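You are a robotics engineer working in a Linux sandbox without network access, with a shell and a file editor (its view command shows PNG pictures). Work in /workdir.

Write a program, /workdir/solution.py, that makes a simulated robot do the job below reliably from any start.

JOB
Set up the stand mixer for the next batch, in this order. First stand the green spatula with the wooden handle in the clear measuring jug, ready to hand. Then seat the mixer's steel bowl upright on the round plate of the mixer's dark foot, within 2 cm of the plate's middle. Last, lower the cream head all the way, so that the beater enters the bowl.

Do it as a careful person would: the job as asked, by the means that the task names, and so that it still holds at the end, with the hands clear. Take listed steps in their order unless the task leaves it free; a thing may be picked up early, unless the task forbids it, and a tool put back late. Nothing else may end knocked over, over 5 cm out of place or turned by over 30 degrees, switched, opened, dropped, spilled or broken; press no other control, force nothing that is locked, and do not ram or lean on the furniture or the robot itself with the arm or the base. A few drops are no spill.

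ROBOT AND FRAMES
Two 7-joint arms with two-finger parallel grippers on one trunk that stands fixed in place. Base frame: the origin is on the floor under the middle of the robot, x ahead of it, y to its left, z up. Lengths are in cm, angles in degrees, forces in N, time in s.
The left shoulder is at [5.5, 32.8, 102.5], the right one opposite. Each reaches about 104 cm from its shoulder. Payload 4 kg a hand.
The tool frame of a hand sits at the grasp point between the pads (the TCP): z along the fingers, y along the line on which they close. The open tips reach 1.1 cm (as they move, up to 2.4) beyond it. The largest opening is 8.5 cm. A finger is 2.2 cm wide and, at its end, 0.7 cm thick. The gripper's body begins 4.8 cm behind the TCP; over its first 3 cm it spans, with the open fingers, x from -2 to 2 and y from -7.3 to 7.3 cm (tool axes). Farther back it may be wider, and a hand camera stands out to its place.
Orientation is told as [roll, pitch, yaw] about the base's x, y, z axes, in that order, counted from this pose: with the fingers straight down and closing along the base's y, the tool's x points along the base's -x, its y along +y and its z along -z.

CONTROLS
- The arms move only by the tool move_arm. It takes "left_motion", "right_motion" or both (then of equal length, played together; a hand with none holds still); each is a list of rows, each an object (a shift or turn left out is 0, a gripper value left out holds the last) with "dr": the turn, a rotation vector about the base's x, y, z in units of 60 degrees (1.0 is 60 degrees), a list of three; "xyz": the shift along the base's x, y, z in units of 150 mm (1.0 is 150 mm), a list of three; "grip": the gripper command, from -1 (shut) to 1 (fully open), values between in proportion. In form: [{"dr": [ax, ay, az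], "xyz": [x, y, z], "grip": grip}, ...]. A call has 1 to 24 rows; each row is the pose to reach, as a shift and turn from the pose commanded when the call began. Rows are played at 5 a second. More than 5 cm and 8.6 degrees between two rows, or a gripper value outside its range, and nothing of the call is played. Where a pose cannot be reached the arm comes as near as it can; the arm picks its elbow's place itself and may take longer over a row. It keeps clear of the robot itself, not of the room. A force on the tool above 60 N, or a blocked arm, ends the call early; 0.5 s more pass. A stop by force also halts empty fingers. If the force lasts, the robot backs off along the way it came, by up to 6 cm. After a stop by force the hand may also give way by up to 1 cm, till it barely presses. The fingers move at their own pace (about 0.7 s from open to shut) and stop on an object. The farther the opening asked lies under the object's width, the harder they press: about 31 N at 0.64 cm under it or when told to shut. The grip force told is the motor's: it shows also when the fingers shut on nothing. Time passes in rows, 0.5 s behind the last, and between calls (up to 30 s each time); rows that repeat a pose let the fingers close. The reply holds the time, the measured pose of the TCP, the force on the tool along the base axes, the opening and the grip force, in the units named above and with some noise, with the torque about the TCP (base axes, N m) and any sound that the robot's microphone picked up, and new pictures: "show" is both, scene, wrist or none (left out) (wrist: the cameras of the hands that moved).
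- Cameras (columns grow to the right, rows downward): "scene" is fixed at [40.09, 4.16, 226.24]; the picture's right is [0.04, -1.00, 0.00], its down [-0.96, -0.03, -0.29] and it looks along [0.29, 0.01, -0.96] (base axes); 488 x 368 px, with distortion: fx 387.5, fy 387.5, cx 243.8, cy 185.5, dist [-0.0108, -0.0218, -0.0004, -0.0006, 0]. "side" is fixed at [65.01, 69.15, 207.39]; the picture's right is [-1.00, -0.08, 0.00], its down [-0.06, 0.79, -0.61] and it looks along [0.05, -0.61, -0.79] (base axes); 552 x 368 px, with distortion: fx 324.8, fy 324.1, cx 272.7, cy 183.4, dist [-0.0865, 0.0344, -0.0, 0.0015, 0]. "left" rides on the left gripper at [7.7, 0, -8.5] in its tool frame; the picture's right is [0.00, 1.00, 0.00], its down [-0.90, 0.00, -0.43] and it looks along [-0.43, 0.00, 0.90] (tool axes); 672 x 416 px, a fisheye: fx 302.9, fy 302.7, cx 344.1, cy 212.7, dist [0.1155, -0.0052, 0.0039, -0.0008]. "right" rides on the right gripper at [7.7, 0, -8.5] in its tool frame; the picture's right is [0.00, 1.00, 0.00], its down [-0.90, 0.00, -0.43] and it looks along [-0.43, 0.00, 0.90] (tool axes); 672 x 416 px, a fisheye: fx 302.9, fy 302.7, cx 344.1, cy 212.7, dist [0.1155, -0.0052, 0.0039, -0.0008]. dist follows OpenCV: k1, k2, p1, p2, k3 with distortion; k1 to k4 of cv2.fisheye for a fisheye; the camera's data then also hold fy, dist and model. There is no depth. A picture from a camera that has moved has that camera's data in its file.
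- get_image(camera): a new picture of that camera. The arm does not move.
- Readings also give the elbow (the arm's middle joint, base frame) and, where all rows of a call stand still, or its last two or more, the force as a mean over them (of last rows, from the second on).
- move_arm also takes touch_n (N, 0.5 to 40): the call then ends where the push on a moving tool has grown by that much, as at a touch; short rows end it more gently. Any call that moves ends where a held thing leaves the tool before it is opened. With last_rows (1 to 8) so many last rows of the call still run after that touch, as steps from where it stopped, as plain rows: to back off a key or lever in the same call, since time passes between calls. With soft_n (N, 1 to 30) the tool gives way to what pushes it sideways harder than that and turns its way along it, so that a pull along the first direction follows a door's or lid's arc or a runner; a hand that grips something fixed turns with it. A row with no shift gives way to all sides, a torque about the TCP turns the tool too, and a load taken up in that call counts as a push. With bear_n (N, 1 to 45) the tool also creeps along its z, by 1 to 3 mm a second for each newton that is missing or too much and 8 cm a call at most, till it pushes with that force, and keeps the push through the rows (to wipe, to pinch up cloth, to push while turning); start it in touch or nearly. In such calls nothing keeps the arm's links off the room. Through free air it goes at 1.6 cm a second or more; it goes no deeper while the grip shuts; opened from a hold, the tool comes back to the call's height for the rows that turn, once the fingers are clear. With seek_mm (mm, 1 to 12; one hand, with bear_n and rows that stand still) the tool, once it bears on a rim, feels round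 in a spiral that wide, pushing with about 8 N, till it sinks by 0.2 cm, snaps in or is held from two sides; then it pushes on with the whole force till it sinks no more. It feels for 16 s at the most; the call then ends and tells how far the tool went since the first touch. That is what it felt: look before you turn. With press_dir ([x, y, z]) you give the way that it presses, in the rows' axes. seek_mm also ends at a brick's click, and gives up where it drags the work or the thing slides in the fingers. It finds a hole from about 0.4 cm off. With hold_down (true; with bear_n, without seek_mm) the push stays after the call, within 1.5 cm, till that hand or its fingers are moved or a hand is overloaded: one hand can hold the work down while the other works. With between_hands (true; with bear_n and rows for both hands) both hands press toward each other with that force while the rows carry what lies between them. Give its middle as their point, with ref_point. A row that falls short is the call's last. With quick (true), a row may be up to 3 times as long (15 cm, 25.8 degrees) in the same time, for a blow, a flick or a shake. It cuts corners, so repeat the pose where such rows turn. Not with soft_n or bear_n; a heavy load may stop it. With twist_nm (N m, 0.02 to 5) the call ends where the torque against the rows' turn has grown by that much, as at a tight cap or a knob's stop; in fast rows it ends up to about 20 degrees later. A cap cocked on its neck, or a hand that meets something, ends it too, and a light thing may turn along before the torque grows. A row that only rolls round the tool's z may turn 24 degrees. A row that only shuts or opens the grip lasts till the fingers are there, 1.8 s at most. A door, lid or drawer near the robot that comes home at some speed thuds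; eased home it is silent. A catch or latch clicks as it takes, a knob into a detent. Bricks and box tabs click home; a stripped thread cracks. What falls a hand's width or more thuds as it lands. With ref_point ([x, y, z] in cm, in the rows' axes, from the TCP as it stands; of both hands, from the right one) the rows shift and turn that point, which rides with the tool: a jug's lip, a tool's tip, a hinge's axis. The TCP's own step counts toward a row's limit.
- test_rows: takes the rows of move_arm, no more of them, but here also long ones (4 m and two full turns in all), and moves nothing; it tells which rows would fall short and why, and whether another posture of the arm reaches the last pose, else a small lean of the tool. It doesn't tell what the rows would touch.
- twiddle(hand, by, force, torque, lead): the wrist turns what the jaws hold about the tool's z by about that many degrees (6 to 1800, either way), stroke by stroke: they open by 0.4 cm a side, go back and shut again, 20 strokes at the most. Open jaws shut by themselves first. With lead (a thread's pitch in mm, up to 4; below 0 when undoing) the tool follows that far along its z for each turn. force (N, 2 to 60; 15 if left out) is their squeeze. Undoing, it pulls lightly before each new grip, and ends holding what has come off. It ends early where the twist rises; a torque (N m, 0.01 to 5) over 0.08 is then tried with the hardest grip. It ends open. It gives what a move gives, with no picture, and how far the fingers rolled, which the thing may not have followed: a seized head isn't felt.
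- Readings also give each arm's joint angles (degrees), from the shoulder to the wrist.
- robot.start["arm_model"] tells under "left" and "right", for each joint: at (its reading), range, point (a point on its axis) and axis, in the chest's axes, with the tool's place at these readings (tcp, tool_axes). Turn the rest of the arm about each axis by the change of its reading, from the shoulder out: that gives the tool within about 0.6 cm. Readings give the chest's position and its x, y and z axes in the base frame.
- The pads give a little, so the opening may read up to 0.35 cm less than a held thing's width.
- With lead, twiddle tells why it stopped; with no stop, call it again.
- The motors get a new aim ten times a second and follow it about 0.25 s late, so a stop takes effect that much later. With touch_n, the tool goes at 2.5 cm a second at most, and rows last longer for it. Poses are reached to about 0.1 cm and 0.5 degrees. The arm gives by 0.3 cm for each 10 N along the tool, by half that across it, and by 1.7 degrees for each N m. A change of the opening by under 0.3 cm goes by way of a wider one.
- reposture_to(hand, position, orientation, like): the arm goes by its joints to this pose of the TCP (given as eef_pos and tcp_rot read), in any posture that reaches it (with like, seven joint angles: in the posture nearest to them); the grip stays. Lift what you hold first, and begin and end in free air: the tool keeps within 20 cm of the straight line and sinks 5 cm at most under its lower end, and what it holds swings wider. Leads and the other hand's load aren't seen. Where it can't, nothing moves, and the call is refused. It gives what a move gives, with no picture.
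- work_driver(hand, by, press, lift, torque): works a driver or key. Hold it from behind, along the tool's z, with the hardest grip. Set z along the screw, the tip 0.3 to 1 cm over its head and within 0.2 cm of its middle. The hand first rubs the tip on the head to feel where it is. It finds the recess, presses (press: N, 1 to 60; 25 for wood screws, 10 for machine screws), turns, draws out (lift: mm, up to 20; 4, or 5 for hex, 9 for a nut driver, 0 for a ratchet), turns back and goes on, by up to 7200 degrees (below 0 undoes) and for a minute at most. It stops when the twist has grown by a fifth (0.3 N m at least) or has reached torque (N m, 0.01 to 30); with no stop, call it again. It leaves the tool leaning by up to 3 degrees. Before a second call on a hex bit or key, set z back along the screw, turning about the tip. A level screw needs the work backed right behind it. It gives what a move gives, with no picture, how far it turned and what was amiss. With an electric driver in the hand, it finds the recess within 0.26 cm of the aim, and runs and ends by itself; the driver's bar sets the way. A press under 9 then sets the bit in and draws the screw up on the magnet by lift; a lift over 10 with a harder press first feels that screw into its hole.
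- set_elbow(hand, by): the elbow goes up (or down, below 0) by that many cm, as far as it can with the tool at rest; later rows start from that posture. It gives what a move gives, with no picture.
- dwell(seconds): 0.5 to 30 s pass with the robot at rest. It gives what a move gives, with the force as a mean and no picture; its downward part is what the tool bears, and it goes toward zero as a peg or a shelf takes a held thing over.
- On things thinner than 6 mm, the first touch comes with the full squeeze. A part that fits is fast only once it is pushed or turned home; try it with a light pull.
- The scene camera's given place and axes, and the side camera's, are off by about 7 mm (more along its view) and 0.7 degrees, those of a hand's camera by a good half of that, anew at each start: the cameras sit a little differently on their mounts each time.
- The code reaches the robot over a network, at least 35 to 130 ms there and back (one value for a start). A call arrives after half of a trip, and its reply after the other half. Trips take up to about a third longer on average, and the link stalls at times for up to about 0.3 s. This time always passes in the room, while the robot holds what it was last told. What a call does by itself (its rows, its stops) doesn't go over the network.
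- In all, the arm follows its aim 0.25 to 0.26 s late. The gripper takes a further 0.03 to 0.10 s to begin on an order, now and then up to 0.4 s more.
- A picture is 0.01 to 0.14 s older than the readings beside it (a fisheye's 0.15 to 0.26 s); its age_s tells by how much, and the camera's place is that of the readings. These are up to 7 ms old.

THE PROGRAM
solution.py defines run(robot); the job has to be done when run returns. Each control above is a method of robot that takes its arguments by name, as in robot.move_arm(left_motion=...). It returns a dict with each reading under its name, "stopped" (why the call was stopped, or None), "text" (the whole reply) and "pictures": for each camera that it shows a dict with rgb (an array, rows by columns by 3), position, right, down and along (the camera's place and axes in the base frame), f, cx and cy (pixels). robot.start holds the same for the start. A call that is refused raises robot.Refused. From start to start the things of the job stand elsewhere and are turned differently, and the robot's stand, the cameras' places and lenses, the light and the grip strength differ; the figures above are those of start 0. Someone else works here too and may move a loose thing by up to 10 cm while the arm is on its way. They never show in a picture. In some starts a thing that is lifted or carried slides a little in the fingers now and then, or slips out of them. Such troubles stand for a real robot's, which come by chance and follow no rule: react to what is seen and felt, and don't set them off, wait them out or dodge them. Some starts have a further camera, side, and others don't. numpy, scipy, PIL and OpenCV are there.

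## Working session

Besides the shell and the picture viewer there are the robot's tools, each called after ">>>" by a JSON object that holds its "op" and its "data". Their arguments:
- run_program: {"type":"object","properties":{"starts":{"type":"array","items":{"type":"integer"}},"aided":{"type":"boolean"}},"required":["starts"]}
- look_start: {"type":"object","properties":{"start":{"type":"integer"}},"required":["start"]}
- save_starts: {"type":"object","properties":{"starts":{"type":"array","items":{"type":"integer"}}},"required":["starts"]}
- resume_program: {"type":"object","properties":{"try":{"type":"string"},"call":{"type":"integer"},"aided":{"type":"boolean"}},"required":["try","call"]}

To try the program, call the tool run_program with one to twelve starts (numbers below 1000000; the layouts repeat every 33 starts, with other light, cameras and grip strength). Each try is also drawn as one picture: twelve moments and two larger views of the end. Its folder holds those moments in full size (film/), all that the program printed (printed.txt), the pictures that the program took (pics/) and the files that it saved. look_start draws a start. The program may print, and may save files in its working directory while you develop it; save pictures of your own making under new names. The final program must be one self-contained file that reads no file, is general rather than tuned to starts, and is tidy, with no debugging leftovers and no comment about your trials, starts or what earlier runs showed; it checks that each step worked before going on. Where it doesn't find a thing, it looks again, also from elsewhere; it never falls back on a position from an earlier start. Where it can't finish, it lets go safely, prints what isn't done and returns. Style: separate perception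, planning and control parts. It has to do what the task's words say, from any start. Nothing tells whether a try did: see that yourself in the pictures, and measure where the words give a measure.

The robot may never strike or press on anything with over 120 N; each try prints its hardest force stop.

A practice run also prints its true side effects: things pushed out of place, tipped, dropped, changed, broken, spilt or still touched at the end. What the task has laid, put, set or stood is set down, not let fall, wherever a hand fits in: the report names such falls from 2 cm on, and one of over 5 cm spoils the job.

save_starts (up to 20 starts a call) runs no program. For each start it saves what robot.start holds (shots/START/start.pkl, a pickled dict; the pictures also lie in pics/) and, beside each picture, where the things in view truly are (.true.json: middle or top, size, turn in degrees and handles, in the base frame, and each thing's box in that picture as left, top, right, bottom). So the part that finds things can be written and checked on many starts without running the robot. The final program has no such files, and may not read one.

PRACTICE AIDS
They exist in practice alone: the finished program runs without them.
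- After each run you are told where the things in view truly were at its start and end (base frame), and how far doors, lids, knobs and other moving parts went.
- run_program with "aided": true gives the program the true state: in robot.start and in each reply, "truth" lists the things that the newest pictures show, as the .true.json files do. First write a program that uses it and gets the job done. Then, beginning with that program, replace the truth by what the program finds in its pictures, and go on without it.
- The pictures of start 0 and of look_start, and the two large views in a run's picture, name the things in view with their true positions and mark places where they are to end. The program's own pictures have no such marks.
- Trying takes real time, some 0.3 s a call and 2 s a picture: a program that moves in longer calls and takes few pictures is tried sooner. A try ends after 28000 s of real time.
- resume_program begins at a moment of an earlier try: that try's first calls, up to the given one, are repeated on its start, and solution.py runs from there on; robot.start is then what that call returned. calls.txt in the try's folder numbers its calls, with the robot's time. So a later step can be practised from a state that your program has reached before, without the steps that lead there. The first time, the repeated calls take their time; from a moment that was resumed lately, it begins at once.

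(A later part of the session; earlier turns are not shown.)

```bash
cd /workdir; cat src/70_job.py
```

```text
# ======================================================================================
# The job
# ======================================================================================

LOADS = {"spatula": SPATULA_BALLS, "bowl": BOWL_BALLS}
WIDTHS = {"spatula": (0.9, 3.0), "bowl": (0.15, 2.4)}       # openings at which a hand holds the thing
SEAT_TOLERANCE = 1.7
HEAD_TOLERANCE = 1.5 * DEG
PATIENCE = 4
ATTEMPTS = 25


@dataclass
class Hold:
    """A thing in a hand."""
    hand: Hand
    name: str
    held: np.ndarray        # its pose in the tool frame
    rest: np.ndarray        # a posture from which it can be lowered and let go

    @property
    def pose(self):
        return self.hand.tool @ self.held

    @property
    def firm(self):
        least, most = WIDTHS[self.name]
        return least < self.hand.opening < most


class Worker:
    """Moving, looking and holding: what the steps of the job are made of."""

    def __init__(self, robot):
        self.rig, self.eyes = Rig(robot), Eyes()
        self.hold = None
        self.focus = self.eyes.focus(self.rig.first_views())
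        self.parked = set()
        self.dead_ends = {name: [] for name in HANDS}
        self.poor_views = []

    @property
    def scene(self):
        scene = self.eyes.scene()
        return replace(scene, **{self.hold.name: self.hold.pose}) if self.hold else scene

    # ---- getting about

    def planner(self, hand, reserved=None):
        """A planner for this hand; it keeps clear of what the other is to do by the `reserved` plan."""
        other = self.rig.other(hand)
        coming = [other.arm.balls(q, PINCH) + [0, 0, 0, 3] for q in reserved.postures[::4]] if reserved else []
        return Planner(hand.arm, hand.posture, self.scene, self.rig.shoulders, np.vstack([other.balls] + coming),
                       self.dead_ends[hand.name])

    def travel(self, hand, posture):
        """Take the arm through free air to a posture; returns whether there was a way."""
        planner, hold = self.planner(hand), self.hold
        if hold and hold.hand is hand:
            space = planner.space(hand.opening, placed(hold.held, LOADS[hold.name]), **{hold.name: None})
            route = plan_route(space, hand.posture, posture, planner.landing_risk)
        else:
            route = plan_route(planner.space(hand.opening), hand.posture, posture)
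        if route is None:
            self.dead_ends[hand.name].append(posture)
            return False
        self.parked.discard(hand.name)
        hand.travel(route)
        return True

    def go(self, hand, planning, reserved=None):
        """Take the hand to the first pose of the plan that `planning` makes with its planner."""
        for _ in range(3):
            plan = planning(self.planner(hand, reserved))
            if plan and self.travel(hand, plan.postures[0]):
                return
        raise Trouble(f"the {hand.name} arm can't get to where it is needed")

    def park(self, *hands):
        """Take the hands out of the way, to where their cameras see the workplace."""
        for hand in hands:
            if hand.name not in self.parked:
                self.go(hand, lambda planner: planner.overview(self.focus))
                self.parked.add(hand.name)

    def best_hand(self, name, cost):
        """The hand for which `cost`, given its planner, is least."""
        costs = [cost(self.planner(hand)) for hand in self.rig.hands]
        if np.isinf(min(costs)):
            raise Trouble(f"neither hand can get at the {name}")
        return self.rig.hands[np.argmin(costs)]

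    def home_in(self, hand, planning, observe):
        """Look and correct the hand's pose above its work till nothing changes any more; returns the plan."""
        corrected = False
        for _ in range(8):
            observe()
            plan = planning(self.planner(hand), stay=True)
            if plan is None:
                self.go(hand, planning)
                corrected = False
                continue
            move, rotvec = difference(hand.tool, plan.poses["above"])
            print("  home %.2f" % plan.cost, move, rotvec / DEG)
            hand.glide([plan.poses["above"]])
            if corrected and norm(move) < 0.6 and norm(rotvec) < 4 * DEG:
                return plan
            corrected = True
        raise Trouble("what is seen keeps changing")

    # ---- looking

    def look(self, *hands, fixed=False):
        if self.hold:
            self.eyes.put(self.hold.name, self.hold.pose)
        return self.rig.look(*hands, fixed=fixed)

    def track(self, name, views):
        if not self.eyes.track(name, views):
            raise Trouble(f"the {name} doesn't show where it is expected")

    def locate(self, *names):
        """Make sure where these things are, looking from more and more places if need be."""
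        free = [hand for hand in self.rig.hands if not (self.hold and self.hold.hand is hand)]
        views = []
        for aside in (0, -35, 35):
            target = self.focus + heading(bearing(self.focus) + np.pi / 2) * aside
            for hand in free:
                if aside:
                    self.go(hand, lambda planner: planner.overview(target, -aside / 4))
                else:
                    self.park(hand)
            views += self.look(*free, fixed=not aside)
            names = [name for name in names if not self.eyes.find(name, views)]
            if not names:
                return views
        raise Trouble(f"the {' and the '.join(names)} can't be found")

    def peer(self, hand, name, target, distance, elevation, reserved=None):
        """New views, with this hand's camera near the target and away from where it has seen poorly."""
        self.go(hand, lambda planner: planner.close_view(name, target, distance, elevation, self.poor_views), reserved)
        return self.look(*self.rig.hands, fixed=True)

    def nearer_hand(self, place):
        return min(self.rig.hands, key=lambda hand: apart(hand.arm.shoulder, place))

    # ---- holding

    @staticmethod
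    def reach_around(hand, name, plan):
        if abs(plan.opening - hand.opening) > 0.4:
            hand.grip(plan.opening)
        touched = hand.feel([plan.poses["grasp"]], touch=4)
        if touched and norm(origin(hand.tool) - origin(plan.poses["grasp"])) > 0.6:
            hand.glide([plan.poses["above"]], touch=None)
            raise Trouble(f"the fingers met something on their way to the {name}")

    def pick_up(self, hand, name, planning):
        self.park(self.rig.other(hand))
        hand.grip(PINCH)
        self.go(hand, planning)
        plan = self.home_in(hand, planning, lambda: self.track(name, self.look(hand)))
        place = origin(getattr(self.scene, name))
        self.reach_around(hand, name, plan)
        if not self.eyes.track(name, self.look(hand)) or apart(origin(getattr(self.scene, name)), place) > 1:
            hand.feel([plan.poses["above"]], touch=5)
            raise Trouble(f"the {name} is no longer where it was")
        hand.grip(0)
        self.hold = Hold(hand, name, inv(hand.tool) @ getattr(self.scene, name), hand.posture)
        self.check_grip()
        hand.glide([shift(EZ * (2.5 if name == "bowl" else SPATULA_LIFT)) @ hand.tool], touch=20)
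        self.hold.rest = hand.posture

    def check_grip(self, views=None):
        """Make sure that the thing is still in the fingers and, given views, see how it lies there."""
        hold = self.hold
        if not hold.firm:
            raise Trouble(f"the {hold.name} isn't in the fingers")
        if views:
            pose = self.eyes.in_hand(hold.name, hold.pose, hold.hand.tool, views)
            if pose is None:
                self.put_down(f"it doesn't show how the {hold.name} lies in the fingers")
            hold.held = inv(hold.hand.tool) @ pose

    def let_go(self, opening=PINCH, clear=None):
        hold, self.hold = self.hold, None
        self.eyes.put(hold.name, hold.pose)
        hold.hand.grip(opening)
        hold.hand.glide([shift(EZ * 2.5) @ hold.hand.tool @ shift(-EZ * 5) if clear is None else clear])

    def put_down(self, why):
        """Set the held thing down where it is safe, to be picked up anew."""
        hold = self.hold
        if hold.name != "bowl" or off_centre(hold.pose, self.scene.mixer) > NEAR_PLATE:
            self.travel(hold.hand, hold.rest)
        lowest = placed(hold.pose, LOADS[hold.name]) @ [0, 0, 1, -1]
        hold.hand.feel([shift(EZ * (WORKTOP - 3 - lowest.min())) @ hold.hand.tool], touch=4)
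        self.let_go()
        raise Trouble(why)

    def recover(self):
        """A hand that has lost its load, or missed it, opens and draws back."""
        if self.hold and not self.hold.firm:
            hand, pose = self.hold.hand, self.hold.pose
            self.eyes.put(self.hold.name, standing(*origin(pose)[:2], yaw_of(pose)))
            self.hold = None
            hand.grip(PINCH)
            hand.feel([shift(EZ * 2.5) @ hand.tool @ shift(-EZ * 5)], touch=5)


class Job(Worker):
    """The steps of the job. Each begins by looking, so it can be taken up again after any trouble."""

    def __init__(self, robot):
        super().__init__(robot)
        self.steps = {"find the things": self.survey,
                      "stand the spatula in the jug": self.stand_spatula,
                      "seat the bowl on the plate": self.seat_bowl,
                      "lower the head": self.lower_head}
        self.done = set()

    def carry_on(self):
        self.recover()
        for step in self.steps.values():
            if step not in self.done:
                step()
                self.done.add(step)

    def give_up(self):
        with suppress(Trouble):
            self.recover()
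            if self.hold:
                self.put_down("")
        for hand in self.rig.hands:
            with suppress(Trouble):
                self.park(hand)
        print("Not done:", "; ".join(task for task, step in self.steps.items() if step not in self.done))

    def survey(self):
        views = self.locate("mixer", "bowl")
        self.focus = origin(self.scene.mixer) + EZ * 10
        self.eyes.map_room(views)
        self.find_jug(views)

    def find_jug(self, far_views):
        """The clear jug shows well only from near and above, so each likely place gets a close look."""
        for place in self.eyes.jug_places(far_views):
            hand = self.rig.other(self.hold.hand) if self.hold else self.nearer_hand(place)
            if not self.hold:
                self.park(self.rig.other(hand))
            if self.eyes.spot_jug(self.peer(hand, "jug", place + EZ * 4, 34, 65 * DEG), place):
                return
        raise Trouble("the jug can't be found")

    # ---- spatula

    def spatula_stands(self):
        self.eyes.track("jug", self.locate("spatula"))
        return stands_in(self.scene.spatula, self.scene.jug)

    def stand_spatula(self):
        if not self.hold:
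            if self.spatula_stands():
                return
            self.take_spatula()
        self.lower_spatula(self.hold.hand, self.rig.other(self.hold.hand))
        if not self.spatula_stands():
            raise Trouble("the spatula doesn't stand in the jug")

    def take_spatula(self):
        def cost(planner):
            pick = planner.spatula_pick()
            stand = pick and planner.spatula_stand(inv(pick.poses["grasp"]) @ planner.scene.spatula)
            return pick.cost + (0 if stand else 10) if pick else np.inf
        hand = self.best_hand("spatula", cost)
        self.pick_up(hand, "spatula", Planner.spatula_pick)
        self.check_grip(self.look(hand))

    def lay_spatula_aside(self, hand):
        plan = self.planner(hand).spatula_draw_in(self.hold.held)
        if plan:
            hand.glide([plan.poses["aside"]])
            self.hold.rest = hand.posture
        self.put_down("the spatula can't be stood in the jug with this grip")

    def watch_jug(self, watcher, reserved):
        for _ in range(3):
            target = origin(self.scene.jug) + EZ * 7
            if self.eyes.track("jug", self.peer(watcher, "jug", target, 42, 65 * DEG, reserved)):
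                return
            self.poor_views.append(carry(watcher.tool, LENS))
        self.find_jug(self.locate())
        raise Trouble("the jug had to be found anew")

    def jug_stays(self, watcher, views):
        """Whether the jug is still in its place. When view after view is too poor, touch has to tell."""
        if len(self.poor_views) >= PATIENCE or self.eyes.stays("jug", views):
            return True
        self.poor_views.append(carry(watcher.tool, LENS))
        return False

    def lower_spatula(self, hand, watcher):
        """The holding hand can't see the jug under it, so the other one watches."""
        def planning(planner, stay=False):
            return planner.spatula_stand(self.hold.held, stay)

        def observe():
            views = self.look(watcher, hand, fixed=True)
            self.check_grip(views)
            if not self.jug_stays(watcher, views):
                self.travel(hand, self.hold.rest)
                raise Trouble("the jug doesn't show under the spatula")
        plan = self.planner(hand).spatula_carry(self.hold.held) or planning(self.planner(hand))
        if plan is None:
            self.lay_spatula_aside(hand)
        self.watch_jug(watcher, plan)
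        plan = self.planner(hand).spatula_carry(self.hold.held)
        if plan:
            hand.glide(plan.stretch("way 0", "above"), touch=None)
        else:
            self.go(hand, planning)
        plan = self.home_in(hand, planning, observe)
        hand.feel([shift(-EZ * 1.5) @ plan.poses["down"]], touch=3)
        short = origin(hand.tool) - origin(plan.poses["down"])
        print("  tip", short)
        if short[2] > 1.2 or not self.jug_stays(watcher, self.look(watcher, fixed=True)):
            hand.glide([plan.poses["above"]], touch=None)
            self.travel(hand, self.hold.rest)
            raise Trouble("the blade isn't seen and felt to be on the jug's floor")
        offset = shift(short + EZ * 0.15)
        hand.feel([offset @ plan.poses["leant"]], touch=3)
        self.let_go(PINCH + 1.5, offset @ plan.poses["clear"])

    # ---- bowl

    def bowl_is_seated(self):
        self.locate("mixer", "bowl")
        return is_seated(self.scene.bowl, self.scene.mixer, SEAT_TOLERANCE)

    def take_bowl(self):
        bowl = self.scene.bowl
        if off_centre(bowl, self.scene.mixer) > NEAR_PLATE:
            views = self.peer(self.nearer_hand(origin(bowl)), "bowl", carry(bowl, EZ * BOWL_HEIGHT), 28, 85 * DEG)
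            self.track("bowl", views)
            self.eyes.see_bowl_handle(views)
        hand = self.best_hand("bowl", lambda planner: getattr(planner.bowl_pick(), "cost", np.inf))
        self.pick_up(hand, "bowl", Planner.bowl_pick)

    def seat_bowl(self):
        if not self.hold:
            if self.bowl_is_seated():
                return
            self.take_bowl()
        hand = self.hold.hand
        plan = self.bring_bowl(hand)
        touched = hand.feel([shift(-EZ * 1.5) @ plan.poses["seated"]], touch=4)
        short = origin(hand.tool) - origin(plan.poses["seated"])
        print("  seat", touched, short)
        if not touched or short[2] > 1.2:
            hand.glide([plan.poses["over"]], touch=None)
            raise Trouble("the bowl didn't come to rest on the plate")
        self.let_go()
        self.eyes.track("bowl", self.look(hand))
        if not self.bowl_is_seated():
            raise Trouble("the bowl isn't in the plate's middle")

    def bring_bowl(self, hand):
        """Carry the bowl to just over the plate's middle; returns the plan for setting it down."""
        righted = False
        for _ in range(7):
            far = off_centre(self.hold.pose, self.scene.mixer) > NEAR_PLATE
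            views = self.look(hand) if far else self.look(*self.rig.hands, fixed=True)
            self.check_grip(views)
            if not far:
                self.track("mixer", views)
            plan = self.planner(hand).bowl_seat(self.hold.held, righting=0 if righted else 1)
            if plan is None:
                self.put_down("the bowl can't be brought to the plate with this grip")
            if "entry" in plan.poses:
                hand.glide(plan.stretch("way 0", "entry"), touch=None, pace=0.5)
                continue
            correction = norm(origin(plan.poses["over"]) - origin(hand.tool))
            hand.glide([plan.poses["over"]])
            if righted and correction < 0.5:
                return plan
            righted = True
        raise Trouble("the bowl keeps sliding in the fingers")

    # ---- head

    def lower_head(self):
        self.eyes.see_head(self.locate("mixer"))
        if self.scene.head_angle > HEAD_TOLERANCE:
            self.pull_head(self.best_hand("head", lambda planner: getattr(planner.head_pull(), "cost", np.inf)))
        self.park(*self.rig.hands)
        self.eyes.see_head(self.look(*self.rig.hands, fixed=True))
        if self.scene.head_angle > HEAD_TOLERANCE:
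            raise Trouble("the head isn't all the way down")

    def pull_head(self, hand):
        def observe():
            views = self.look(*self.rig.hands, fixed=True)
            self.track("mixer", views)
            if self.eyes.track("bowl", views) and not is_seated(self.scene.bowl, self.scene.mixer, 2.0):
                self.done.discard(self.seat_bowl)
                raise Trouble("the bowl has left the plate's middle")
        self.park(self.rig.other(hand))
        hand.grip(NARROW)
        self.go(hand, Planner.head_pull)
        plan = self.home_in(hand, Planner.head_pull, observe)
        self.reach_around(hand, "head's bar", plan)
        try:
            hand.grip(0)
            if not 0.6 < hand.opening < 1.8:
                raise Trouble("the head's bar isn't in the fingers")
            stopped = hand.feel(plan.stretch("arc 0", "beyond"), touch=15)
            print("  head", stopped, origin(hand.tool) - origin(plan.poses["arc 9"]))
        finally:
            hand.grip(NARROW)
            hand.feel([hand.tool @ shift(-EZ * 8)], touch=10)
            self.eyes.see_head(self.look(*self.rig.hands, fixed=True))


def run(robot):
    job = Job(robot)
    for _ in range(ATTEMPTS):
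        try:
            job.carry_on()
        except Trouble as trouble:
            print(f"Trouble: {trouble}.")
        else:
            print("Done: the spatula stands in the jug, the bowl is on the plate and the head is down.")
            return
    job.give_up()
```

```bash
cd /workdir; cat src/60_control.py src/55_plans.py
```

```text
# ======================================================================================
# Control
# ======================================================================================

class Trouble(Exception):
    """A step didn't go as planned; the job may try it again."""


class Hand:
    """One arm of the robot: its latest readings, and its moves."""

    FINGERS_DOWN = about(EY, np.pi)     # the tool's pose at roll, pitch and yaw 0
    ROW_SHIFT, ROW_TURN, HOP = 3.0, 6 * DEG, 30 * DEG

    def __init__(self, robot, name, readings):
        self.robot, self.name, self.readings = robot, name, readings
        self.arm = Arm(robot.start, name)

    def reading(self, key):
        return np.array(self.readings[f"{self.name}_{key}"], float)

    @property
    def tool(self):
        turn = Rotation.from_euler("xyz", self.reading("tcp_rot"), degrees=True)
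        return shift(self.reading("eef_pos")) @ spin(turn.as_rotvec()) @ self.FINGERS_DOWN

    @property
    def posture(self):
        return np.radians(self.reading("joint angles"))

    @property
    def opening(self):
        return float(self.reading("opening"))

    @property
    def balls(self):
        return self.arm.balls(self.posture, self.opening)

    def play(self, rows, **options):
        """Send rows of move_arm; returns why the call was stopped, or None."""
        self.readings.update(self.robot.move_arm(**{self.name + "_motion": rows}, **options))
        return self.readings["stopped"]

    def grip(self, opening):
        self.play([{"grip": float(np.clip(2 * opening / OPEN - 1, -1, 1))}])

    def feel(self, poses, touch, pace=1.0):
        """Go straight from pose to pose till the push grows by `touch` N; returns whether it did."""
        way = []
        for start, goal in zip([self.tool] + poses, poses):
            move, rotvec = difference(start, goal)
            count = int(max(norm(move) / self.ROW_SHIFT, norm(rotvec) / self.ROW_TURN) / pace) + 1
            way += [between(start, goal, step / count) for step in range(1, count + 1)]
        for first in range(0, len(way), 24):
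            moves, rotvecs = difference(self.tool, np.array(way[first:first + 24]))
            rows = [{"xyz": (move / 15).tolist(), "dr": (rotvec / (60 * DEG)).tolist()}
                    for move, rotvec in zip(moves, rotvecs)]
            stopped = self.play(rows, **({"touch_n": touch} if touch else {}))
            if stopped and "as much as was asked" in stopped:
                return True
            if stopped:
                raise Trouble(f"the {self.name} arm stopped: {stopped}")
        return False

    def glide(self, poses, touch=5.0, pace=1.0):
        """Go straight from pose to pose through free air."""
        if self.feel(poses, touch, pace):
            raise Trouble(f"the {self.name} hand touched something on its way")
        if norm(origin(self.tool) - origin(poses[-1])) > 1.5:
            raise Trouble(f"the {self.name} hand fell short of its goal")

    def hop(self, posture, splits=2):
        """Go by the joints to a nearby posture, in smaller hops or by rows where that is refused."""
        tool = self.arm.forward(posture[None])[0][0]
        with warnings.catch_warnings(action="ignore"):
            turn = Rotation.from_matrix((tool @ self.FINGERS_DOWN)[:3, :3]).as_euler("xyz", degrees=True)
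        try:
            self.readings.update(self.robot.reposture_to(hand=self.name, position=origin(tool).tolist(),
                                                         orientation=turn.tolist(),
                                                         like=np.degrees(posture).tolist()))
        except self.robot.Refused:
            if not splits:
                return self.glide([tool], touch=None)
            self.hop((self.posture + posture) / 2, splits - 1)
            return self.hop(posture, splits - 1)
        if self.readings["stopped"]:
            raise Trouble(f"the {self.name} arm stopped: {self.readings['stopped']}")

    def travel(self, route):
        for start, goal in zip(route, route[1:]):
            count = int(np.abs(goal - start).max() / self.HOP) + 1
            for posture in np.linspace(start, goal, count + 1)[1:]:
                self.hop(posture)


class Rig:
    """The robot's two hands and its cameras."""

    def __init__(self, robot):
        self.robot, readings = robot, dict(robot.start)
        self.hands = [Hand(robot, name, readings) for name in HANDS]
        self.shoulders = np.array([hand.arm.shoulder for hand in self.hands])
        self.fixed_cameras = [camera for camera in robot.start["pictures"] if camera not in HANDS]

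    def other(self, hand):
        return self.hands[hand is self.hands[0]]

    def view(self, camera, picture):
        own = [hand.opening for hand in self.hands if hand.name == camera]
        return View(camera, picture, np.vstack([hand.balls for hand in self.hands if hand.name != camera]), *own)

    def first_views(self):
        return [self.view(camera, picture) for camera, picture in self.robot.start["pictures"].items()]

    def look(self, *hands, fixed=False):
        """New views from these hands' cameras and, if asked, from the fixed ones."""
        cameras = [hand.name for hand in hands] + (self.fixed_cameras if fixed else [])
        return [self.view(camera, self.robot.get_image(camera=camera)["pictures"][camera]) for camera in cameras]


# ======================================================================================
# Planning: the moves of the job
# ======================================================================================

PINCH = 4.4         # the opening with which the fingers go over the handle or the rim
NARROW = 2.8        # the same in a tight spot, and for the bar on the head
SPATULA_LIFT = 5.5
NEAR_PLATE = 5.5
BOWL_LIFT = 7.5     # clears the mixer's foot and small clutter, yet passes under the raised beater


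@dataclass
class Planner:
    """Plans for one arm from its present posture, amid the scene and the other arm."""
    arm: Arm
    posture: np.ndarray
    scene: Scene
    shoulders: np.ndarray
    other: np.ndarray       # balls that cover the other arm
    dead_ends: list         # postures that have led nowhere

    def space(self, opening=OPEN, load=None, touching=(), **changes):
        solids = obstacles(replace(self.scene, **changes), self.shoulders)
        return Space(self.arm, solids + [("arm", cluster(self.other + [0, 0, 0, 2]))], opening, load, touching)

    def choose(self, legs, dislike, stay=False):
        return best_plan(self.posture, legs, dislike, stay, self.dead_ends)

    # ---- looking

    def view(self, target, eyes, dislike):
        """Put the hand's camera at one of the places `eyes`, with the target over the fingers."""
        index, aim, roll = grid(np.arange(len(eyes)), np.array([-4, 6, 16]) * DEG,
                                np.array([0, -35, 35]) * DEG)
        up = EZ + 0.3 * heading(bearing(target - self.arm.shoulder))
        camera = frame(eyes[index], target - eyes[index], up) @ about(EZ, roll)
        tool = camera @ about(EY, LENS_TILT - aim) @ shift(-LENS)
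        return self.choose([Leg("view", tool, self.space())],
                           dislike[index] + 3 * np.abs(aim - 10 * DEG) + np.abs(roll))

    def overview(self, target, leftward=0):
        """Look at the target from over the own shoulder, out of the other arm's way."""
        ahead, aside, height = grid([18, 25, 32], [0, 6, 12], [32, 38, 44])
        eyes = (self.arm.shoulder + np.outer(ahead, heading(bearing(target - self.arm.shoulder)))
                + vec(0, aside * np.sign(self.arm.shoulder[1]) + leftward, height))
        return self.view(target, eyes, (np.abs(ahead - 32) + np.abs(aside - 6) + np.abs(height - 38)) / 10)

    def close_view(self, name, target, distance, elevation, shun=()):
        """Look at a thing from about that distance and elevation, but not from shunned places."""
        side = bearing(self.arm.shoulder - target)
        far, high, turn = grid(distance * np.array([0.85, 1, 1.2, 1.45, 1.8]),
                               np.minimum(elevation + np.arange(-30, 21, 10) * DEG, 85 * DEG),
                               np.arange(-180, 180, 20) * DEG)
        rays = far[:, None] * (heading(side + turn) * np.cos(high)[:, None] + np.outer(np.sin(high), EZ))
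        line = target + rays[:, None] * np.linspace(0.15, 1, 18)[:, None]
        sight = np.minimum.reduce([room(line) for solid, room in self.space().solids
                                   if solid not in ("worktop", "unseen", "beyond", name, name + " handle")])
        dislike = (4 * np.abs(np.log(far / distance)) + 3 * np.abs(high - elevation) + np.abs(turn) * np.cos(high)
                   + 6 * shortfall(sight.min(1), 6) + 15 * shortfall(sight, 12).mean(1))
        for place in shun:
            dislike += 6 * shortfall(norm(target + rays - place), 25)
        return self.view(target, target + rays, dislike)

    # ---- spatula

    def landing_risk(self, points):
        """For places over the worktop: how badly a thing that slips there would land."""
        ground = points * [1, 1, 0] + EZ * (WORKTOP + 2)
        room = np.minimum.reduce([distance(ground) for name, distance in self.space(spatula=None).solids
                                  if name not in ("worktop", "arm")])
        return (shortfall(room, 10) + 3 * shortfall(carry(inv(self.scene.edge), ground)[..., 0], 16)
                + shortfall(80 - apart(points, self.arm.shoulder), 20) + (points[..., 2] - WORKTOP) / 30)

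    def spatula_pinch(self, opening, tilt, roll, back, flip):
        """The legs that bring the fingers around the handle, `back` cm behind the middle, and their dislike."""
        lying = frame(origin(self.scene.spatula), self.scene.spatula[:3, 0], -EZ)
        corner = 1.1 * np.abs(np.sin(tilt)) + np.maximum(2.1 * np.abs(np.sin(roll)) - 0.2, 0)
        tips = shift(vec(SPATULA_MID - 0.15 - corner, 0, -back))
        square = frame(np.zeros(3), vec(np.cos(tilt), 0, np.sin(tilt)), -np.outer(flip, EZ))
        grasp = lying @ about(EZ, roll) @ tips @ square @ shift(-EZ * finger_reach(1.8))
        legs = [Leg("above", shift(EZ * 8) @ grasp, self.space(opening)),
                Leg("grasp", grasp, self.space(opening, touching=("worktop", "spatula")), 3)]
        return legs, 3 * np.abs(tilt - 10 * DEG) + np.abs(back - 7) / 3 + 40 * roll ** 2 + 2 * (PINCH - opening)

    def spatula_legs(self, held, facing, lean, start=None, via=None):
        """The legs that stand the held spatula in the jug, and their dislike.

        From `start` it is turned upright on its way to `via`. Its blade is lowered to the jug's floor,
        its handle is leant against the rim, and the hand draws back."""
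        toward = heading(facing) * np.sign(lean)[:, None]
        tip = origin(self.scene.jug) + EZ * JUG_FLOOR - toward * 0.8
        upright = frame(tip, heading(facing) * held[:, 2:3, 2], -EZ) @ shift(-SPATULA_TIP)
        over, down = shift(EZ * (JUG_HEIGHT + 3.5)) @ upright, upright @ inv(held)
        leant = shift(tip) @ spin(np.cross(EZ, heading(facing)) * lean[:, None]) @ shift(-tip) @ down
        load = placed(held, SPATULA_BALLS)
        free, inside = (self.space(1.8, load, touching, spatula=None) for touching in ((), ("worktop", "jug")))
        in_the_way = shortfall(apart(tip + toward * 10, carry(self.scene.mixer, -EX * 18)), 25)
        legs, dislike = [], 0.3 * (lean < 0) + 2 * (np.abs(lean) < 15 * DEG) + 6 * in_the_way
        if start is not None:
            turned = shift((via - origin(over)) * [1, 1, 0]) @ over
            way = [between(start, turned, part) for part in np.arange(1, 9) / 8]
            way += [between(turned, over, part) for part in np.arange(1, 4) / 4]
            legs = [Leg(f"way {step}", pose @ inv(held), free) for step, pose in enumerate(way)]
            dislike = (dislike + 4 * self.landing_risk(origin(np.array(way))).mean(0)
                       + (apart(origin(start), via) + apart(via, tip)) / 25)
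        return legs + [Leg("above", over @ inv(held), free), Leg("down", down, inside, 5), Leg("leant", leant, inside, 3),
                       Leg("clear", shift(EZ * 2) @ leant @ shift(-EZ * 9), self.space(PINCH + 1.5, spatula=None), 3)
                       ], dislike

    def spatula_vias(self):
        start, jug = origin(self.scene.spatula), origin(self.scene.jug)
        part, x, y = grid([0.1, 0.55], [-8, 0, 8], [-8, 0, 8])
        return start + np.outer(part, jug - start) + vec(x, y, 0)

    def spatula_pick(self, stay=False):
        """Pinch the handle from above, best so that the arm can go straight on to the jug.

        In a tight or far spot any grip will do, to lay the spatula somewhere better."""
        vias = self.spatula_vias()
        tilt, back, facing, via = grid(np.array([10, 0, 20]) * DEG, [7, 8.5], np.arange(0, 360, 20) * DEG,
                                       np.arange(0, len(vias), 2))
        legs, dislike = self.spatula_pinch(PINCH, tilt, 0 * tilt, back, np.ones(len(tilt)))
        onward, toil = self.spatula_legs(inv(legs[1].goal) @ self.scene.spatula, facing, np.full(len(tilt), 20 * DEG),
                                         shift(EZ * SPATULA_LIFT) @ self.scene.spatula, vias[via])
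        lift = Leg("lift", shift(EZ * SPATULA_LIFT) @ legs[1].goal, legs[0].space)
        plans = [self.choose(legs + [lift] + [replace(leg, name="then " + leg.name) for leg in onward], dislike + toil, stay)]
        for opening, rolls in ((PINCH, [0]), (NARROW, [0, -8, 8, -16, 16, -24, 24])):
            if all(plan is None or plan.cost > 16 for plan in plans):
                tilt, roll, back, flip = grid(np.radians([10, 0, 20, 35, -15, -30, -45]), np.radians(rolls),
                                              [7, 8.5, 5.5, 10.5, 3, 0.5, -2], [1, -1])
                legs, dislike = self.spatula_pinch(opening, tilt, roll, back, flip)
                stands = (back > 5) & (tilt >= 0) & (flip > 0)
                plans.append(self.choose(legs, dislike + np.where(stands, 13, 23), stay))
        return min(filter(None, plans), key=lambda plan: plan.cost, default=None)

    def spatula_carry(self, held):
        """Go straight on from the present posture to the jug, over places where a slip would do least harm."""
        vias = self.spatula_vias()
        facing, lean, via = grid(np.arange(0, 360, 10) * DEG, np.radians([20, -20]), np.arange(len(vias)))
        return self.choose(*self.spatula_legs(np.tile(held, (len(via), 1, 1)), facing, lean, self.scene.spatula,
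                                              vias[via]), stay=True)

    def spatula_stand(self, held, stay=False):
        facing, lean = grid(np.arange(0, 360, 10) * DEG, np.radians([20, -20, 10, -10]))
        return self.choose(*self.spatula_legs(np.tile(held, (len(lean), 1, 1)), facing, lean), stay)

    def spatula_draw_in(self, held):
        """Carry the spatula low to a roomy spot, where it can be laid down."""
        x, y, turn = grid(np.arange(-18, 19, 3), np.arange(-18, 19, 3), np.arange(-60, 61, 20) * DEG)
        spatula = self.scene.spatula
        lying = frame(vec(spatula[0, 3] + x, spatula[1, 3] + y, WORKTOP + SPATULA_MID), EZ * spatula[2, 2],
                      heading(yaw_of(spatula) + turn))
        down, load = lying @ inv(held), placed(held, SPATULA_BALLS)
        legs = [Leg("aside", shift(EZ * SPATULA_LIFT) @ down, self.space(1.8, load, spatula=None)),
                Leg("down", down, self.space(1.8, load, ("worktop",), spatula=None))]
        risk = self.landing_risk(carry(lying, np.outer([-11, -5, 0, 5, 11], EX))).mean(1)
        return self.choose(legs, 10 * risk + np.hypot(x, y) / 10 - 4 * np.abs(turn), stay=True)

    # ---- bowl

    def bowl_way(self, start):
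        """Places through which the lifted bowl goes to the plate, clear of the other things."""
        plate = origin(self.scene.mixer)
        solids = [distance for name, distance in self.space(bowl=None).solids if name not in ("worktop", "foot", "arm")]
        side, x, y = grid(np.arange(120, 241, 30) * DEG, np.arange(-40, 41, 5), np.arange(-40, 41, 5))
        entry = plate + 4.5 * heading(yaw_of(self.scene.mixer) + side)
        corner = (start + plate) / 2 + vec(x, y, 0)
        part = np.linspace(0, 1, 12)[:, None, None]
        way = np.concatenate([start + (corner - start) * part, corner + (entry - corner) * part])
        way[..., 2] = WORKTOP + BOWL_LIFT + BOWL_HEIGHT - 4
        room = np.minimum.reduce([distance(way) for distance in solids]) - BOWL_RADIUS
        over = np.maximum(6 - carry(inv(self.scene.edge), way)[..., 0], 0).mean(0)
        cost = (apart(corner, start) + apart(corner, entry) + 150 * shortfall(room, 10).mean(0) + 3 * over
                + 0.3 * np.abs(apart(corner, start) - apart(corner, entry)) + 1000 * (room[2:].min(0) < 1))
        return np.r_[np.linspace(start, corner[cost.argmin()], 6, endpoint=False),
                     np.linspace(corner[cost.argmin()], entry[cost.argmin()], 7)]

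    def bowl_legs(self, held, turn, righting=1.0):
        """The legs that take the held bowl onto the plate, and the hand away.

        The bowl travels as it hangs, which the grip bears best, and is righted just over the plate."""
        bowl, plate = self.scene.bowl, origin(self.scene.mixer)
        start = carry(bowl, BOWL_MIDDLE)
        sag = difference(np.eye(4), about(EZ, -yaw_of(bowl)) @ bowl)[1]
        carrying = self.space(0.6, placed(held, BOWL_BALLS), ("worktop", "foot"), bowl=None)

        def tool(place, part, height, hanging=1.0):
            return (standing(*place[:2], yaw_of(bowl) + turn * part, height) @ about(sag, hanging)
                    @ shift(-BOWL_MIDDLE) @ inv(held))
        legs = []
        if apart(start, plate) > NEAR_PLATE:
            way = self.bowl_way(start)
            parts = np.cumsum(apart(np.r_[way[:1], way[:-1]], way))
            legs = [Leg("entry" if part == parts[-1] else f"way {step}", tool(place, part / parts[-1], BOWL_LIFT),
                        carrying) for step, (place, part) in enumerate(zip(way, parts))]
        seated = tool(plate, 1, PLATE_TOP, 1 - righting)
        return legs + [Leg("over", shift(EZ * 1.5) @ seated, carrying, 2), Leg("seated", seated, carrying),
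                       Leg("clear", shift(EZ * 2.5) @ seated @ shift(-EZ * 5), self.space(PINCH, bowl=None), 3)]

    def bowl_pick(self, stay=False):
        """Pinch the rim where the same grip can also set the bowl down under the raised head.

        The steeper the fingers stand, the better they bear the bowl, but the nearer they come to the beater."""
        bowl = self.scene.bowl
        spot, tilt, flip, turn = grid(np.arange(45, 316, 15) * DEG, np.radians([-30, 30, -37, 37, -45, 45]),
                                      [-1, 1], np.arange(-160, 161, 20) * DEG)
        tangent = heading(spot + np.pi / 2) * flip[:, None]
        along = tangent * np.sin(tilt)[:, None] - np.outer(np.cos(tilt), EZ)
        depth = np.interp(np.abs(tilt), np.radians([30, 45]), [3.0, 2.2])
        pads = heading(spot) * (BOWL_RADIUS - 0.1) + np.outer(BOWL_HEIGHT - depth, EZ)
        held = inv(frame(pads - 0.5 * along, along, tangent))
        grasp = bowl @ inv(held)
        legs = [Leg("above", shift(EZ * 3) @ grasp @ shift(-EZ * 5), self.space(PINCH)),
                Leg("grasp", grasp, self.space(PINCH, touching=("bowl",)), 3)] + self.bowl_legs(held, turn)
        return self.choose(legs, 0.8 * np.abs(turn) + 8 * (np.abs(tilt) - 30 * DEG), stay)

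    def bowl_seat(self, held, righting):
        """Go on from the present posture with the bowl as it lies in the hand."""
        turn, share = grid(np.arange(-170, 171, 10) * DEG, [1, 0.5, 0])
        legs = self.bowl_legs(np.tile(held, (len(turn), 1, 1)), turn, share * righting)
        return self.choose(legs, 0.8 * np.abs(turn) + 2 * (1 - share), stay=True)

    # ---- head

    def head_pull(self, stay=False):
        """Grip the bar on the head's nose and follow its arc to the stop."""
        mixer, raised = self.scene.mixer, self.scene.head_angle
        first, last, skew, flip = grid(np.radians([10, 18, 25, 33, 40, 55, 70]), np.radians([0, 12, 25, 40, 55]),
                                       np.arange(-60, 61, 10) * DEG, [-1, 1])

        def tool(angle, back=1.0):
            pitch = last + (first - last) * angle / HEAD_RAISED
            square = frame(np.zeros(3), vec(np.cos(pitch), 0, -np.sin(pitch)), np.outer(flip, EY))
            bar = carry(head_pose(np.eye(4), angle), BAR)
            return mixer @ shift(bar) @ square @ about(EY, skew) @ shift(-EZ * back)
        around = ("bar",)
        arc = {f"arc {step}": angle for step, angle in enumerate(np.linspace(raised, 0, 11)[1:])} | {"beyond": -4 * DEG}
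        legs = [Leg("above", tool(raised, 9), self.space(NARROW)),
                Leg("grasp", tool(raised), self.space(NARROW, touching=around), 3),
                *(Leg(name, tool(angle), self.space(1.1, touching=around, head_angle=angle)) for name, angle in arc.items()),
                Leg("clear", tool(0, 9), self.space(NARROW, touching=around, head_angle=0), 3)]
        dislike = 1.5 * (np.abs(first - 40 * DEG) + np.abs(last - 12 * DEG)) + 2 * skew ** 2
        return self.choose(legs, dislike, stay)
```

```bash
cd /workdir; cat src/10_geometry.py src/20_shapes.py src/30_models.py; cat dev/simall.sh dev/det.sh
```

```text
"""Set up the stand mixer: spatula into the jug, bowl onto the plate, head down.

The file has five parts: geometry, the shapes of the things, perception, planning and control;
the job at the end ties them together. Lengths are in cm and angles in radians. A pose is a
4 x 4 matrix in the base frame, and most helpers also take stacks of poses.
"""
import itertools
import warnings
from contextlib import suppress
from dataclasses import dataclass, replace
from functools import cache, cached_property

import cv2
import numpy as np
from scipy import ndimage, optimize
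from scipy.sparse.csgraph import dijkstra
from scipy.spatial import ConvexHull, cKDTree
from scipy.spatial.transform import Rotation

# ======================================================================================
# Geometry
# ======================================================================================

DEG = np.pi / 180
EX, EY, EZ = np.eye(3)
HANDS = ("left", "right")
inv = np.linalg.inv


def norm(v):
    return np.linalg.norm(v, axis=-1)


def unit(v):
    return v / (norm(v)[..., None] + 1e-12)


def vec(x, y, z):
    return np.stack(np.broadcast_arrays(x, y, z), -1).astype(float)


def heading(angle):
    return vec(np.cos(angle), np.sin(angle), 0)


def bearing(v):
    return np.arctan2(v[..., 1], v[..., 0])


def wrapped(angle):
    return (angle + np.pi) % (2 * np.pi) - np.pi


def shift(v):
    v = np.asarray(v, float)
    pose = np.tile(np.eye(4), v.shape[:-1] + (1, 1))
    pose[..., :3, 3] = v
    return pose


def spin(rotvec):
    rotvec = np.asarray(rotvec, float)
    pose = shift(np.zeros_like(rotvec))
    pose[..., :3, :3] = Rotation.from_rotvec(rotvec.reshape(-1, 3)).as_matrix().reshape(
        rotvec.shape[:-1] + (3, 3))
    return pose


def about(axis, angle):
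    return spin(np.multiply.outer(angle, axis))


def frame(place, z, x):
    """The pose at `place` whose z axis is `z` and whose x axis leans toward `x`."""
    place, z, x = np.broadcast_arrays(place, unit(z), x)
    y = unit(np.cross(z, x))
    pose = shift(place)
    pose[..., :3, :3] = np.stack([np.cross(y, z), y, z], -1)
    return pose


def origin(pose):
    return pose[..., :3, 3]


def yaw_of(pose):
    return bearing(pose[..., :3, 0])


def carry(pose, points):
    """Points of a pose's own frame, in the outer frame."""
    points = np.asarray(points, float)
    if points.ndim == 1:
        return pose[..., :3, :3] @ points + origin(pose)
    return points @ np.swapaxes(pose[..., :3, :3], -1, -2) + origin(pose)[..., None, :]


def difference(start, goal):
    """The shift and the rotation vector that take one pose to another, in the outer axes."""
    turn = goal[..., :3, :3] @ np.swapaxes(start[..., :3, :3], -1, -2)
    rotvec = Rotation.from_matrix(turn.reshape(-1, 3, 3)).as_rotvec()
    return origin(goal) - origin(start), rotvec.reshape(turn.shape[:-1])


def nudged(pose, move, rotvec):
    """The pose shifted, and turned about its own origin, in the outer axes."""
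    return shift(origin(pose) + move) @ spin(rotvec) @ shift(-origin(pose)) @ pose


def between(start, goal, part):
    move, rotvec = difference(start, goal)
    return nudged(start, move * part, rotvec * part)


def apart(a, b):
    """The distance between two places, seen from above."""
    return norm((a - b)[..., :2])


def grid(*axes):
    """Every combination of the given values, as one flat array for each axis."""
    return [a.ravel() for a in np.meshgrid(*axes, indexing="ij")]


def circle(radius, height, count=48):
    return heading(np.linspace(0, 2 * np.pi, count + 1)) * radius + EZ * height


# ======================================================================================
# Shapes of the things
# ======================================================================================

WORKTOP = 90.0

# Mixer: the origin is on the worktop under the plate's middle, x points to the column.
PLATE_RADIUS, PLATE_TOP = 5.5, 4.05
HINGE = vec(20.5, 0, 23.2)
HEAD_RAISED = 50 * DEG
# Head: the origin is on the hinge, with the mixer's axes when it is down.
BAR = vec(-30.2, 0, 5.7)
BAR_HALF = 3.2

# Bowl and jug: the origin is under the middle, x points to the handle.
BOWL_RADIUS, BOWL_HEIGHT = 9.9, 15.1
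BOWL_MIDDLE = EX * 0.9      # halfway from its axis to the middle of its outline with the handle
JUG_RADIUS, JUG_HEIGHT, JUG_FLOOR = 5.9, 14.6, 0.45

# Spatula: the origin is in its middle, x points to the blade's tip, z out of its flat side.
SPATULA_HALF, SPATULA_MID = 13.3, 0.65
SPATULA_TIP = EX * SPATULA_HALF


def standing(x, y, yaw=0.0, height=0.0):
    """The pose of a thing that stands level on, or `height` over, the worktop."""
    return shift(vec(x, y, WORKTOP + height)) @ about(EZ, yaw)


def head_pose(mixer, angle):
    return mixer @ shift(HINGE) @ about(EY, angle)


def off_centre(bowl, mixer):
    return apart(carry(bowl, BOWL_MIDDLE), origin(mixer))


def is_seated(bowl, mixer, tolerance):
    """Whether the bowl is upright on the plate, with its axis and its outline's middle within the tolerance."""
    middles = carry(bowl, np.outer([0, 2], BOWL_MIDDLE))
    return apart(middles, origin(mixer)).max() < tolerance and bowl[2, 2] > np.cos(6 * DEG)


def stands_in(spatula, jug):
    """Whether the spatula stands with its blade down in the jug."""
    tip = carry(spatula, SPATULA_TIP)
    return apart(tip, origin(jug)) < JUG_RADIUS and tip[2] < WORKTOP + 4 and spatula[2, 0] < -0.7


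@dataclass
class Scene:
    """What is known of the workplace. None stands for a thing that hasn't been found."""
    mixer: np.ndarray = None
    head_angle: float = HEAD_RAISED
    bowl: np.ndarray = None
    jug: np.ndarray = None
    spatula: np.ndarray = None
    bag: np.ndarray = None
    edge: np.ndarray = None     # on the worktop's front edge, x pointing across the worktop


# ======================================================================================
# Perception: how the things look
# ======================================================================================

AROUND = unit(np.array([side for side in itertools.product((-1, 0, 1), repeat=3) if any(side)]))


class Body:
    """A convex piece of a thing, whose silhouette shows as an edge of the given look."""

    def __init__(self, points, look, clear=False, pose=np.eye(4)):
        self.look, self.clear, self.window = look, clear, None
        self.points = carry(pose, points[ConvexHull(points).vertices])
        sides = AROUND @ pose[:3, :3].T
        self.planes = np.c_[sides, -(self.points @ sides.T).max(0)]

    def curve(self, eye):
        """The silhouette seen from `eye`, counterclockwise."""
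        towards = unit(self.points - eye)
        ahead = towards.mean(0)
        seen = towards @ frame(eye, ahead, np.roll(ahead, 1) * [1, -1, 1] + 0.01)[:3, :3]
        if seen[:, 2].min() < 0.05:
            return self.points[:0]
        order = ConvexHull(seen[:, :2] / seen[:, 2:]).vertices[::-1]
        return self.points[np.r_[order, order[0]]]

    def blocks(self, eye, points):
        """Whether the piece stands between the eye and each of the points."""
        at_eye = self.planes[:, :3] @ eye + self.planes[:, 3] + 0.45
        at_point = points @ self.planes[:, :3].T + self.planes[:, 3] + 0.45
        crossing = at_eye / (at_eye - at_point + 1e-9)
        enters = np.where(at_eye > 0, np.where(at_point < 0, crossing, 2), 0).max(1)
        leaves = np.where((at_eye <= 0) & (at_point > 0), crossing, 1).min(1)
        return enters < leaves


@dataclass
class Ring:
    """A level circle on a thing; with `window`, it shows only through that other ring."""
    radius: float
    height: float
    look: str
    window: object = None
    clear = True

    def curve(self, eye):
        return circle(self.radius, self.height)

    def lets_see(self, eye, points):
        part = (self.height - points[:, 2:]) / (eye[2] - points[:, 2:])
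        return (eye[2] > self.height) & (norm((points + (eye - points) * part)[:, :2]) < self.radius - 0.3)


def rounded(corners, radius):
    """Points on a solid that is grown by `radius` from the given corners."""
    return (np.array(corners, float)[:, None] + radius * AROUND).reshape(-1, 3)


def prism(profile, half_width):
    """The corners of a solid with this (x, z) profile."""
    return [(x, y, z) for x, z in profile for y in (-half_width, half_width)]


def slab(outline, half_thickness):
    """The corners of a flat piece with this (x, half width) outline."""
    return np.array([(x, side * y, z) for x, y in outline for side in (-1, 1)
                     for z in (-half_thickness, half_thickness)])


def revolved(profile, count=32):
    return np.vstack([circle(radius, height, count) for radius, height in profile])


@cache
def mixer_model(head_angle):
    corners = [(x, y, 0) for x in (-7.05, 20.8) for y in (-9.1, 9.1)]
    foot = np.vstack([revolved([(2.6, 0.2), (3.2, 1.0), (3.2, 2.4), (2.8, 3.3), (1.8, 3.7)], 16) + corner
                      for corner in corners])
    column = rounded(prism([(13.75, 2), (21.2, 2), (21.2, 21.9), (13.75, 21.9)], 4.4), 1.0)
    housing = rounded(prism([(1.4, 1), (-26.6, 1), (-26.6, 6.3), (-21.2, 10.85), (1.4, 10.85)], 5.2), 1.0)
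    hub = revolved([(4.25, -2.3), (4.25, -0.1)], 24) - EX * 20.65
    bar = rounded([BAR - EY * BAR_HALF, BAR + EY * BAR_HALF], 0.5)
    head = head_pose(np.eye(4), head_angle)
    return [Body(foot, "dark"), Body(column, "dark"), Ring(PLATE_RADIUS, PLATE_TOP, "bright"),
            Body(housing, "cream", pose=head), Body(hub, "dark", pose=head), Body(bar, "dark", pose=head)]


FIRST_HEAD_PIECE = 3
RIM = Ring(BOWL_RADIUS, BOWL_HEIGHT, "line")
MODELS = {
    "mixer": mixer_model(HEAD_RAISED),
    "bowl": [RIM, Ring(4.4, 1.1, "line", RIM),
             Body(revolved([(4.5, 0.1), (6.8, 2.3), (8.35, 4.3), (9.3, 7.0), (9.8, 10), (BOWL_RADIUS, BOWL_HEIGHT)]),
                  "step")],
    "jug": [Ring(4.05, 0.15, "thread"), Ring(JUG_RADIUS, JUG_HEIGHT, "faint"),
            Body(revolved([(5.05, 0.1), (JUG_RADIUS, JUG_HEIGHT)]), "faint", clear=True)],
    "spatula": [Body(slab([(3.0, 1.1), (4.4, 2.0), (6.4, 2.6), (12.5, 2.7), (13.3, 1.6)], 0.2), "green", True),
                Body(slab([(-13.4, 0.3), (-13.0, 0.7), (-12, 0.9), (2.9, 0.7)], 0.35), "brown", True)],
    "bag": [Body(np.array(prism([(-6.8, 0), (6.8, 0), (6.8, 29.6), (-6.8, 29.6)], 12.8)), "brown")],
}


def finger_pieces(opening):
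    """Convex pieces, in the tool frame, that cover the fingers as the hand's camera sees them."""
    half, tip = opening / 2, finger_reach(opening)
    pad = [(half, tip), (half + 0.8, tip), (half + 1.5, tip - 3), (half, tip - 4.5)]
    links = [(half + 0.2, tip - 4.6), (half + 2.6, tip - 4.9), (half / 2 + 4, -7), (half / 2 + 4, -9.5), (0.6, -9.5)]
    pieces = [np.array([(x * depth, side * y, z) for y, z in outline for x in (-1, 1)])
              for outline, depth in ((pad, 1.1), (links, 1.6)) for side in (-1, 1)]
    return pieces + [np.array([(x, y, z) for x in (-2, 2) for y in (-4, 4) for z in (-6.4, -9)])]
#!/bin/bash
# simall.sh mode offset
cd /workdir; export OMP_NUM_THREADS=1
python3 dev/sim.py $1 $(seq $2 2 $(($2+22))) > /tmp/a.txt 2>&1 &
python3 dev/sim.py $1 $(seq $(($2+1)) 2 $(($2+22))) > /tmp/b.txt 2>&1; wait
cat /tmp/a.txt /tmp/b.txt | uniq -c | cut -c6-200
#!/bin/bash
sed 's/move_arm stopped: stopped in row \([0-9]*\) (\([a-z]*\) hand): the force on the tool changed by as much.*/touch row \1 \2/; s/  */ /g; s/\[ /[/g' $1/detail.txt | cut -c1-170
```

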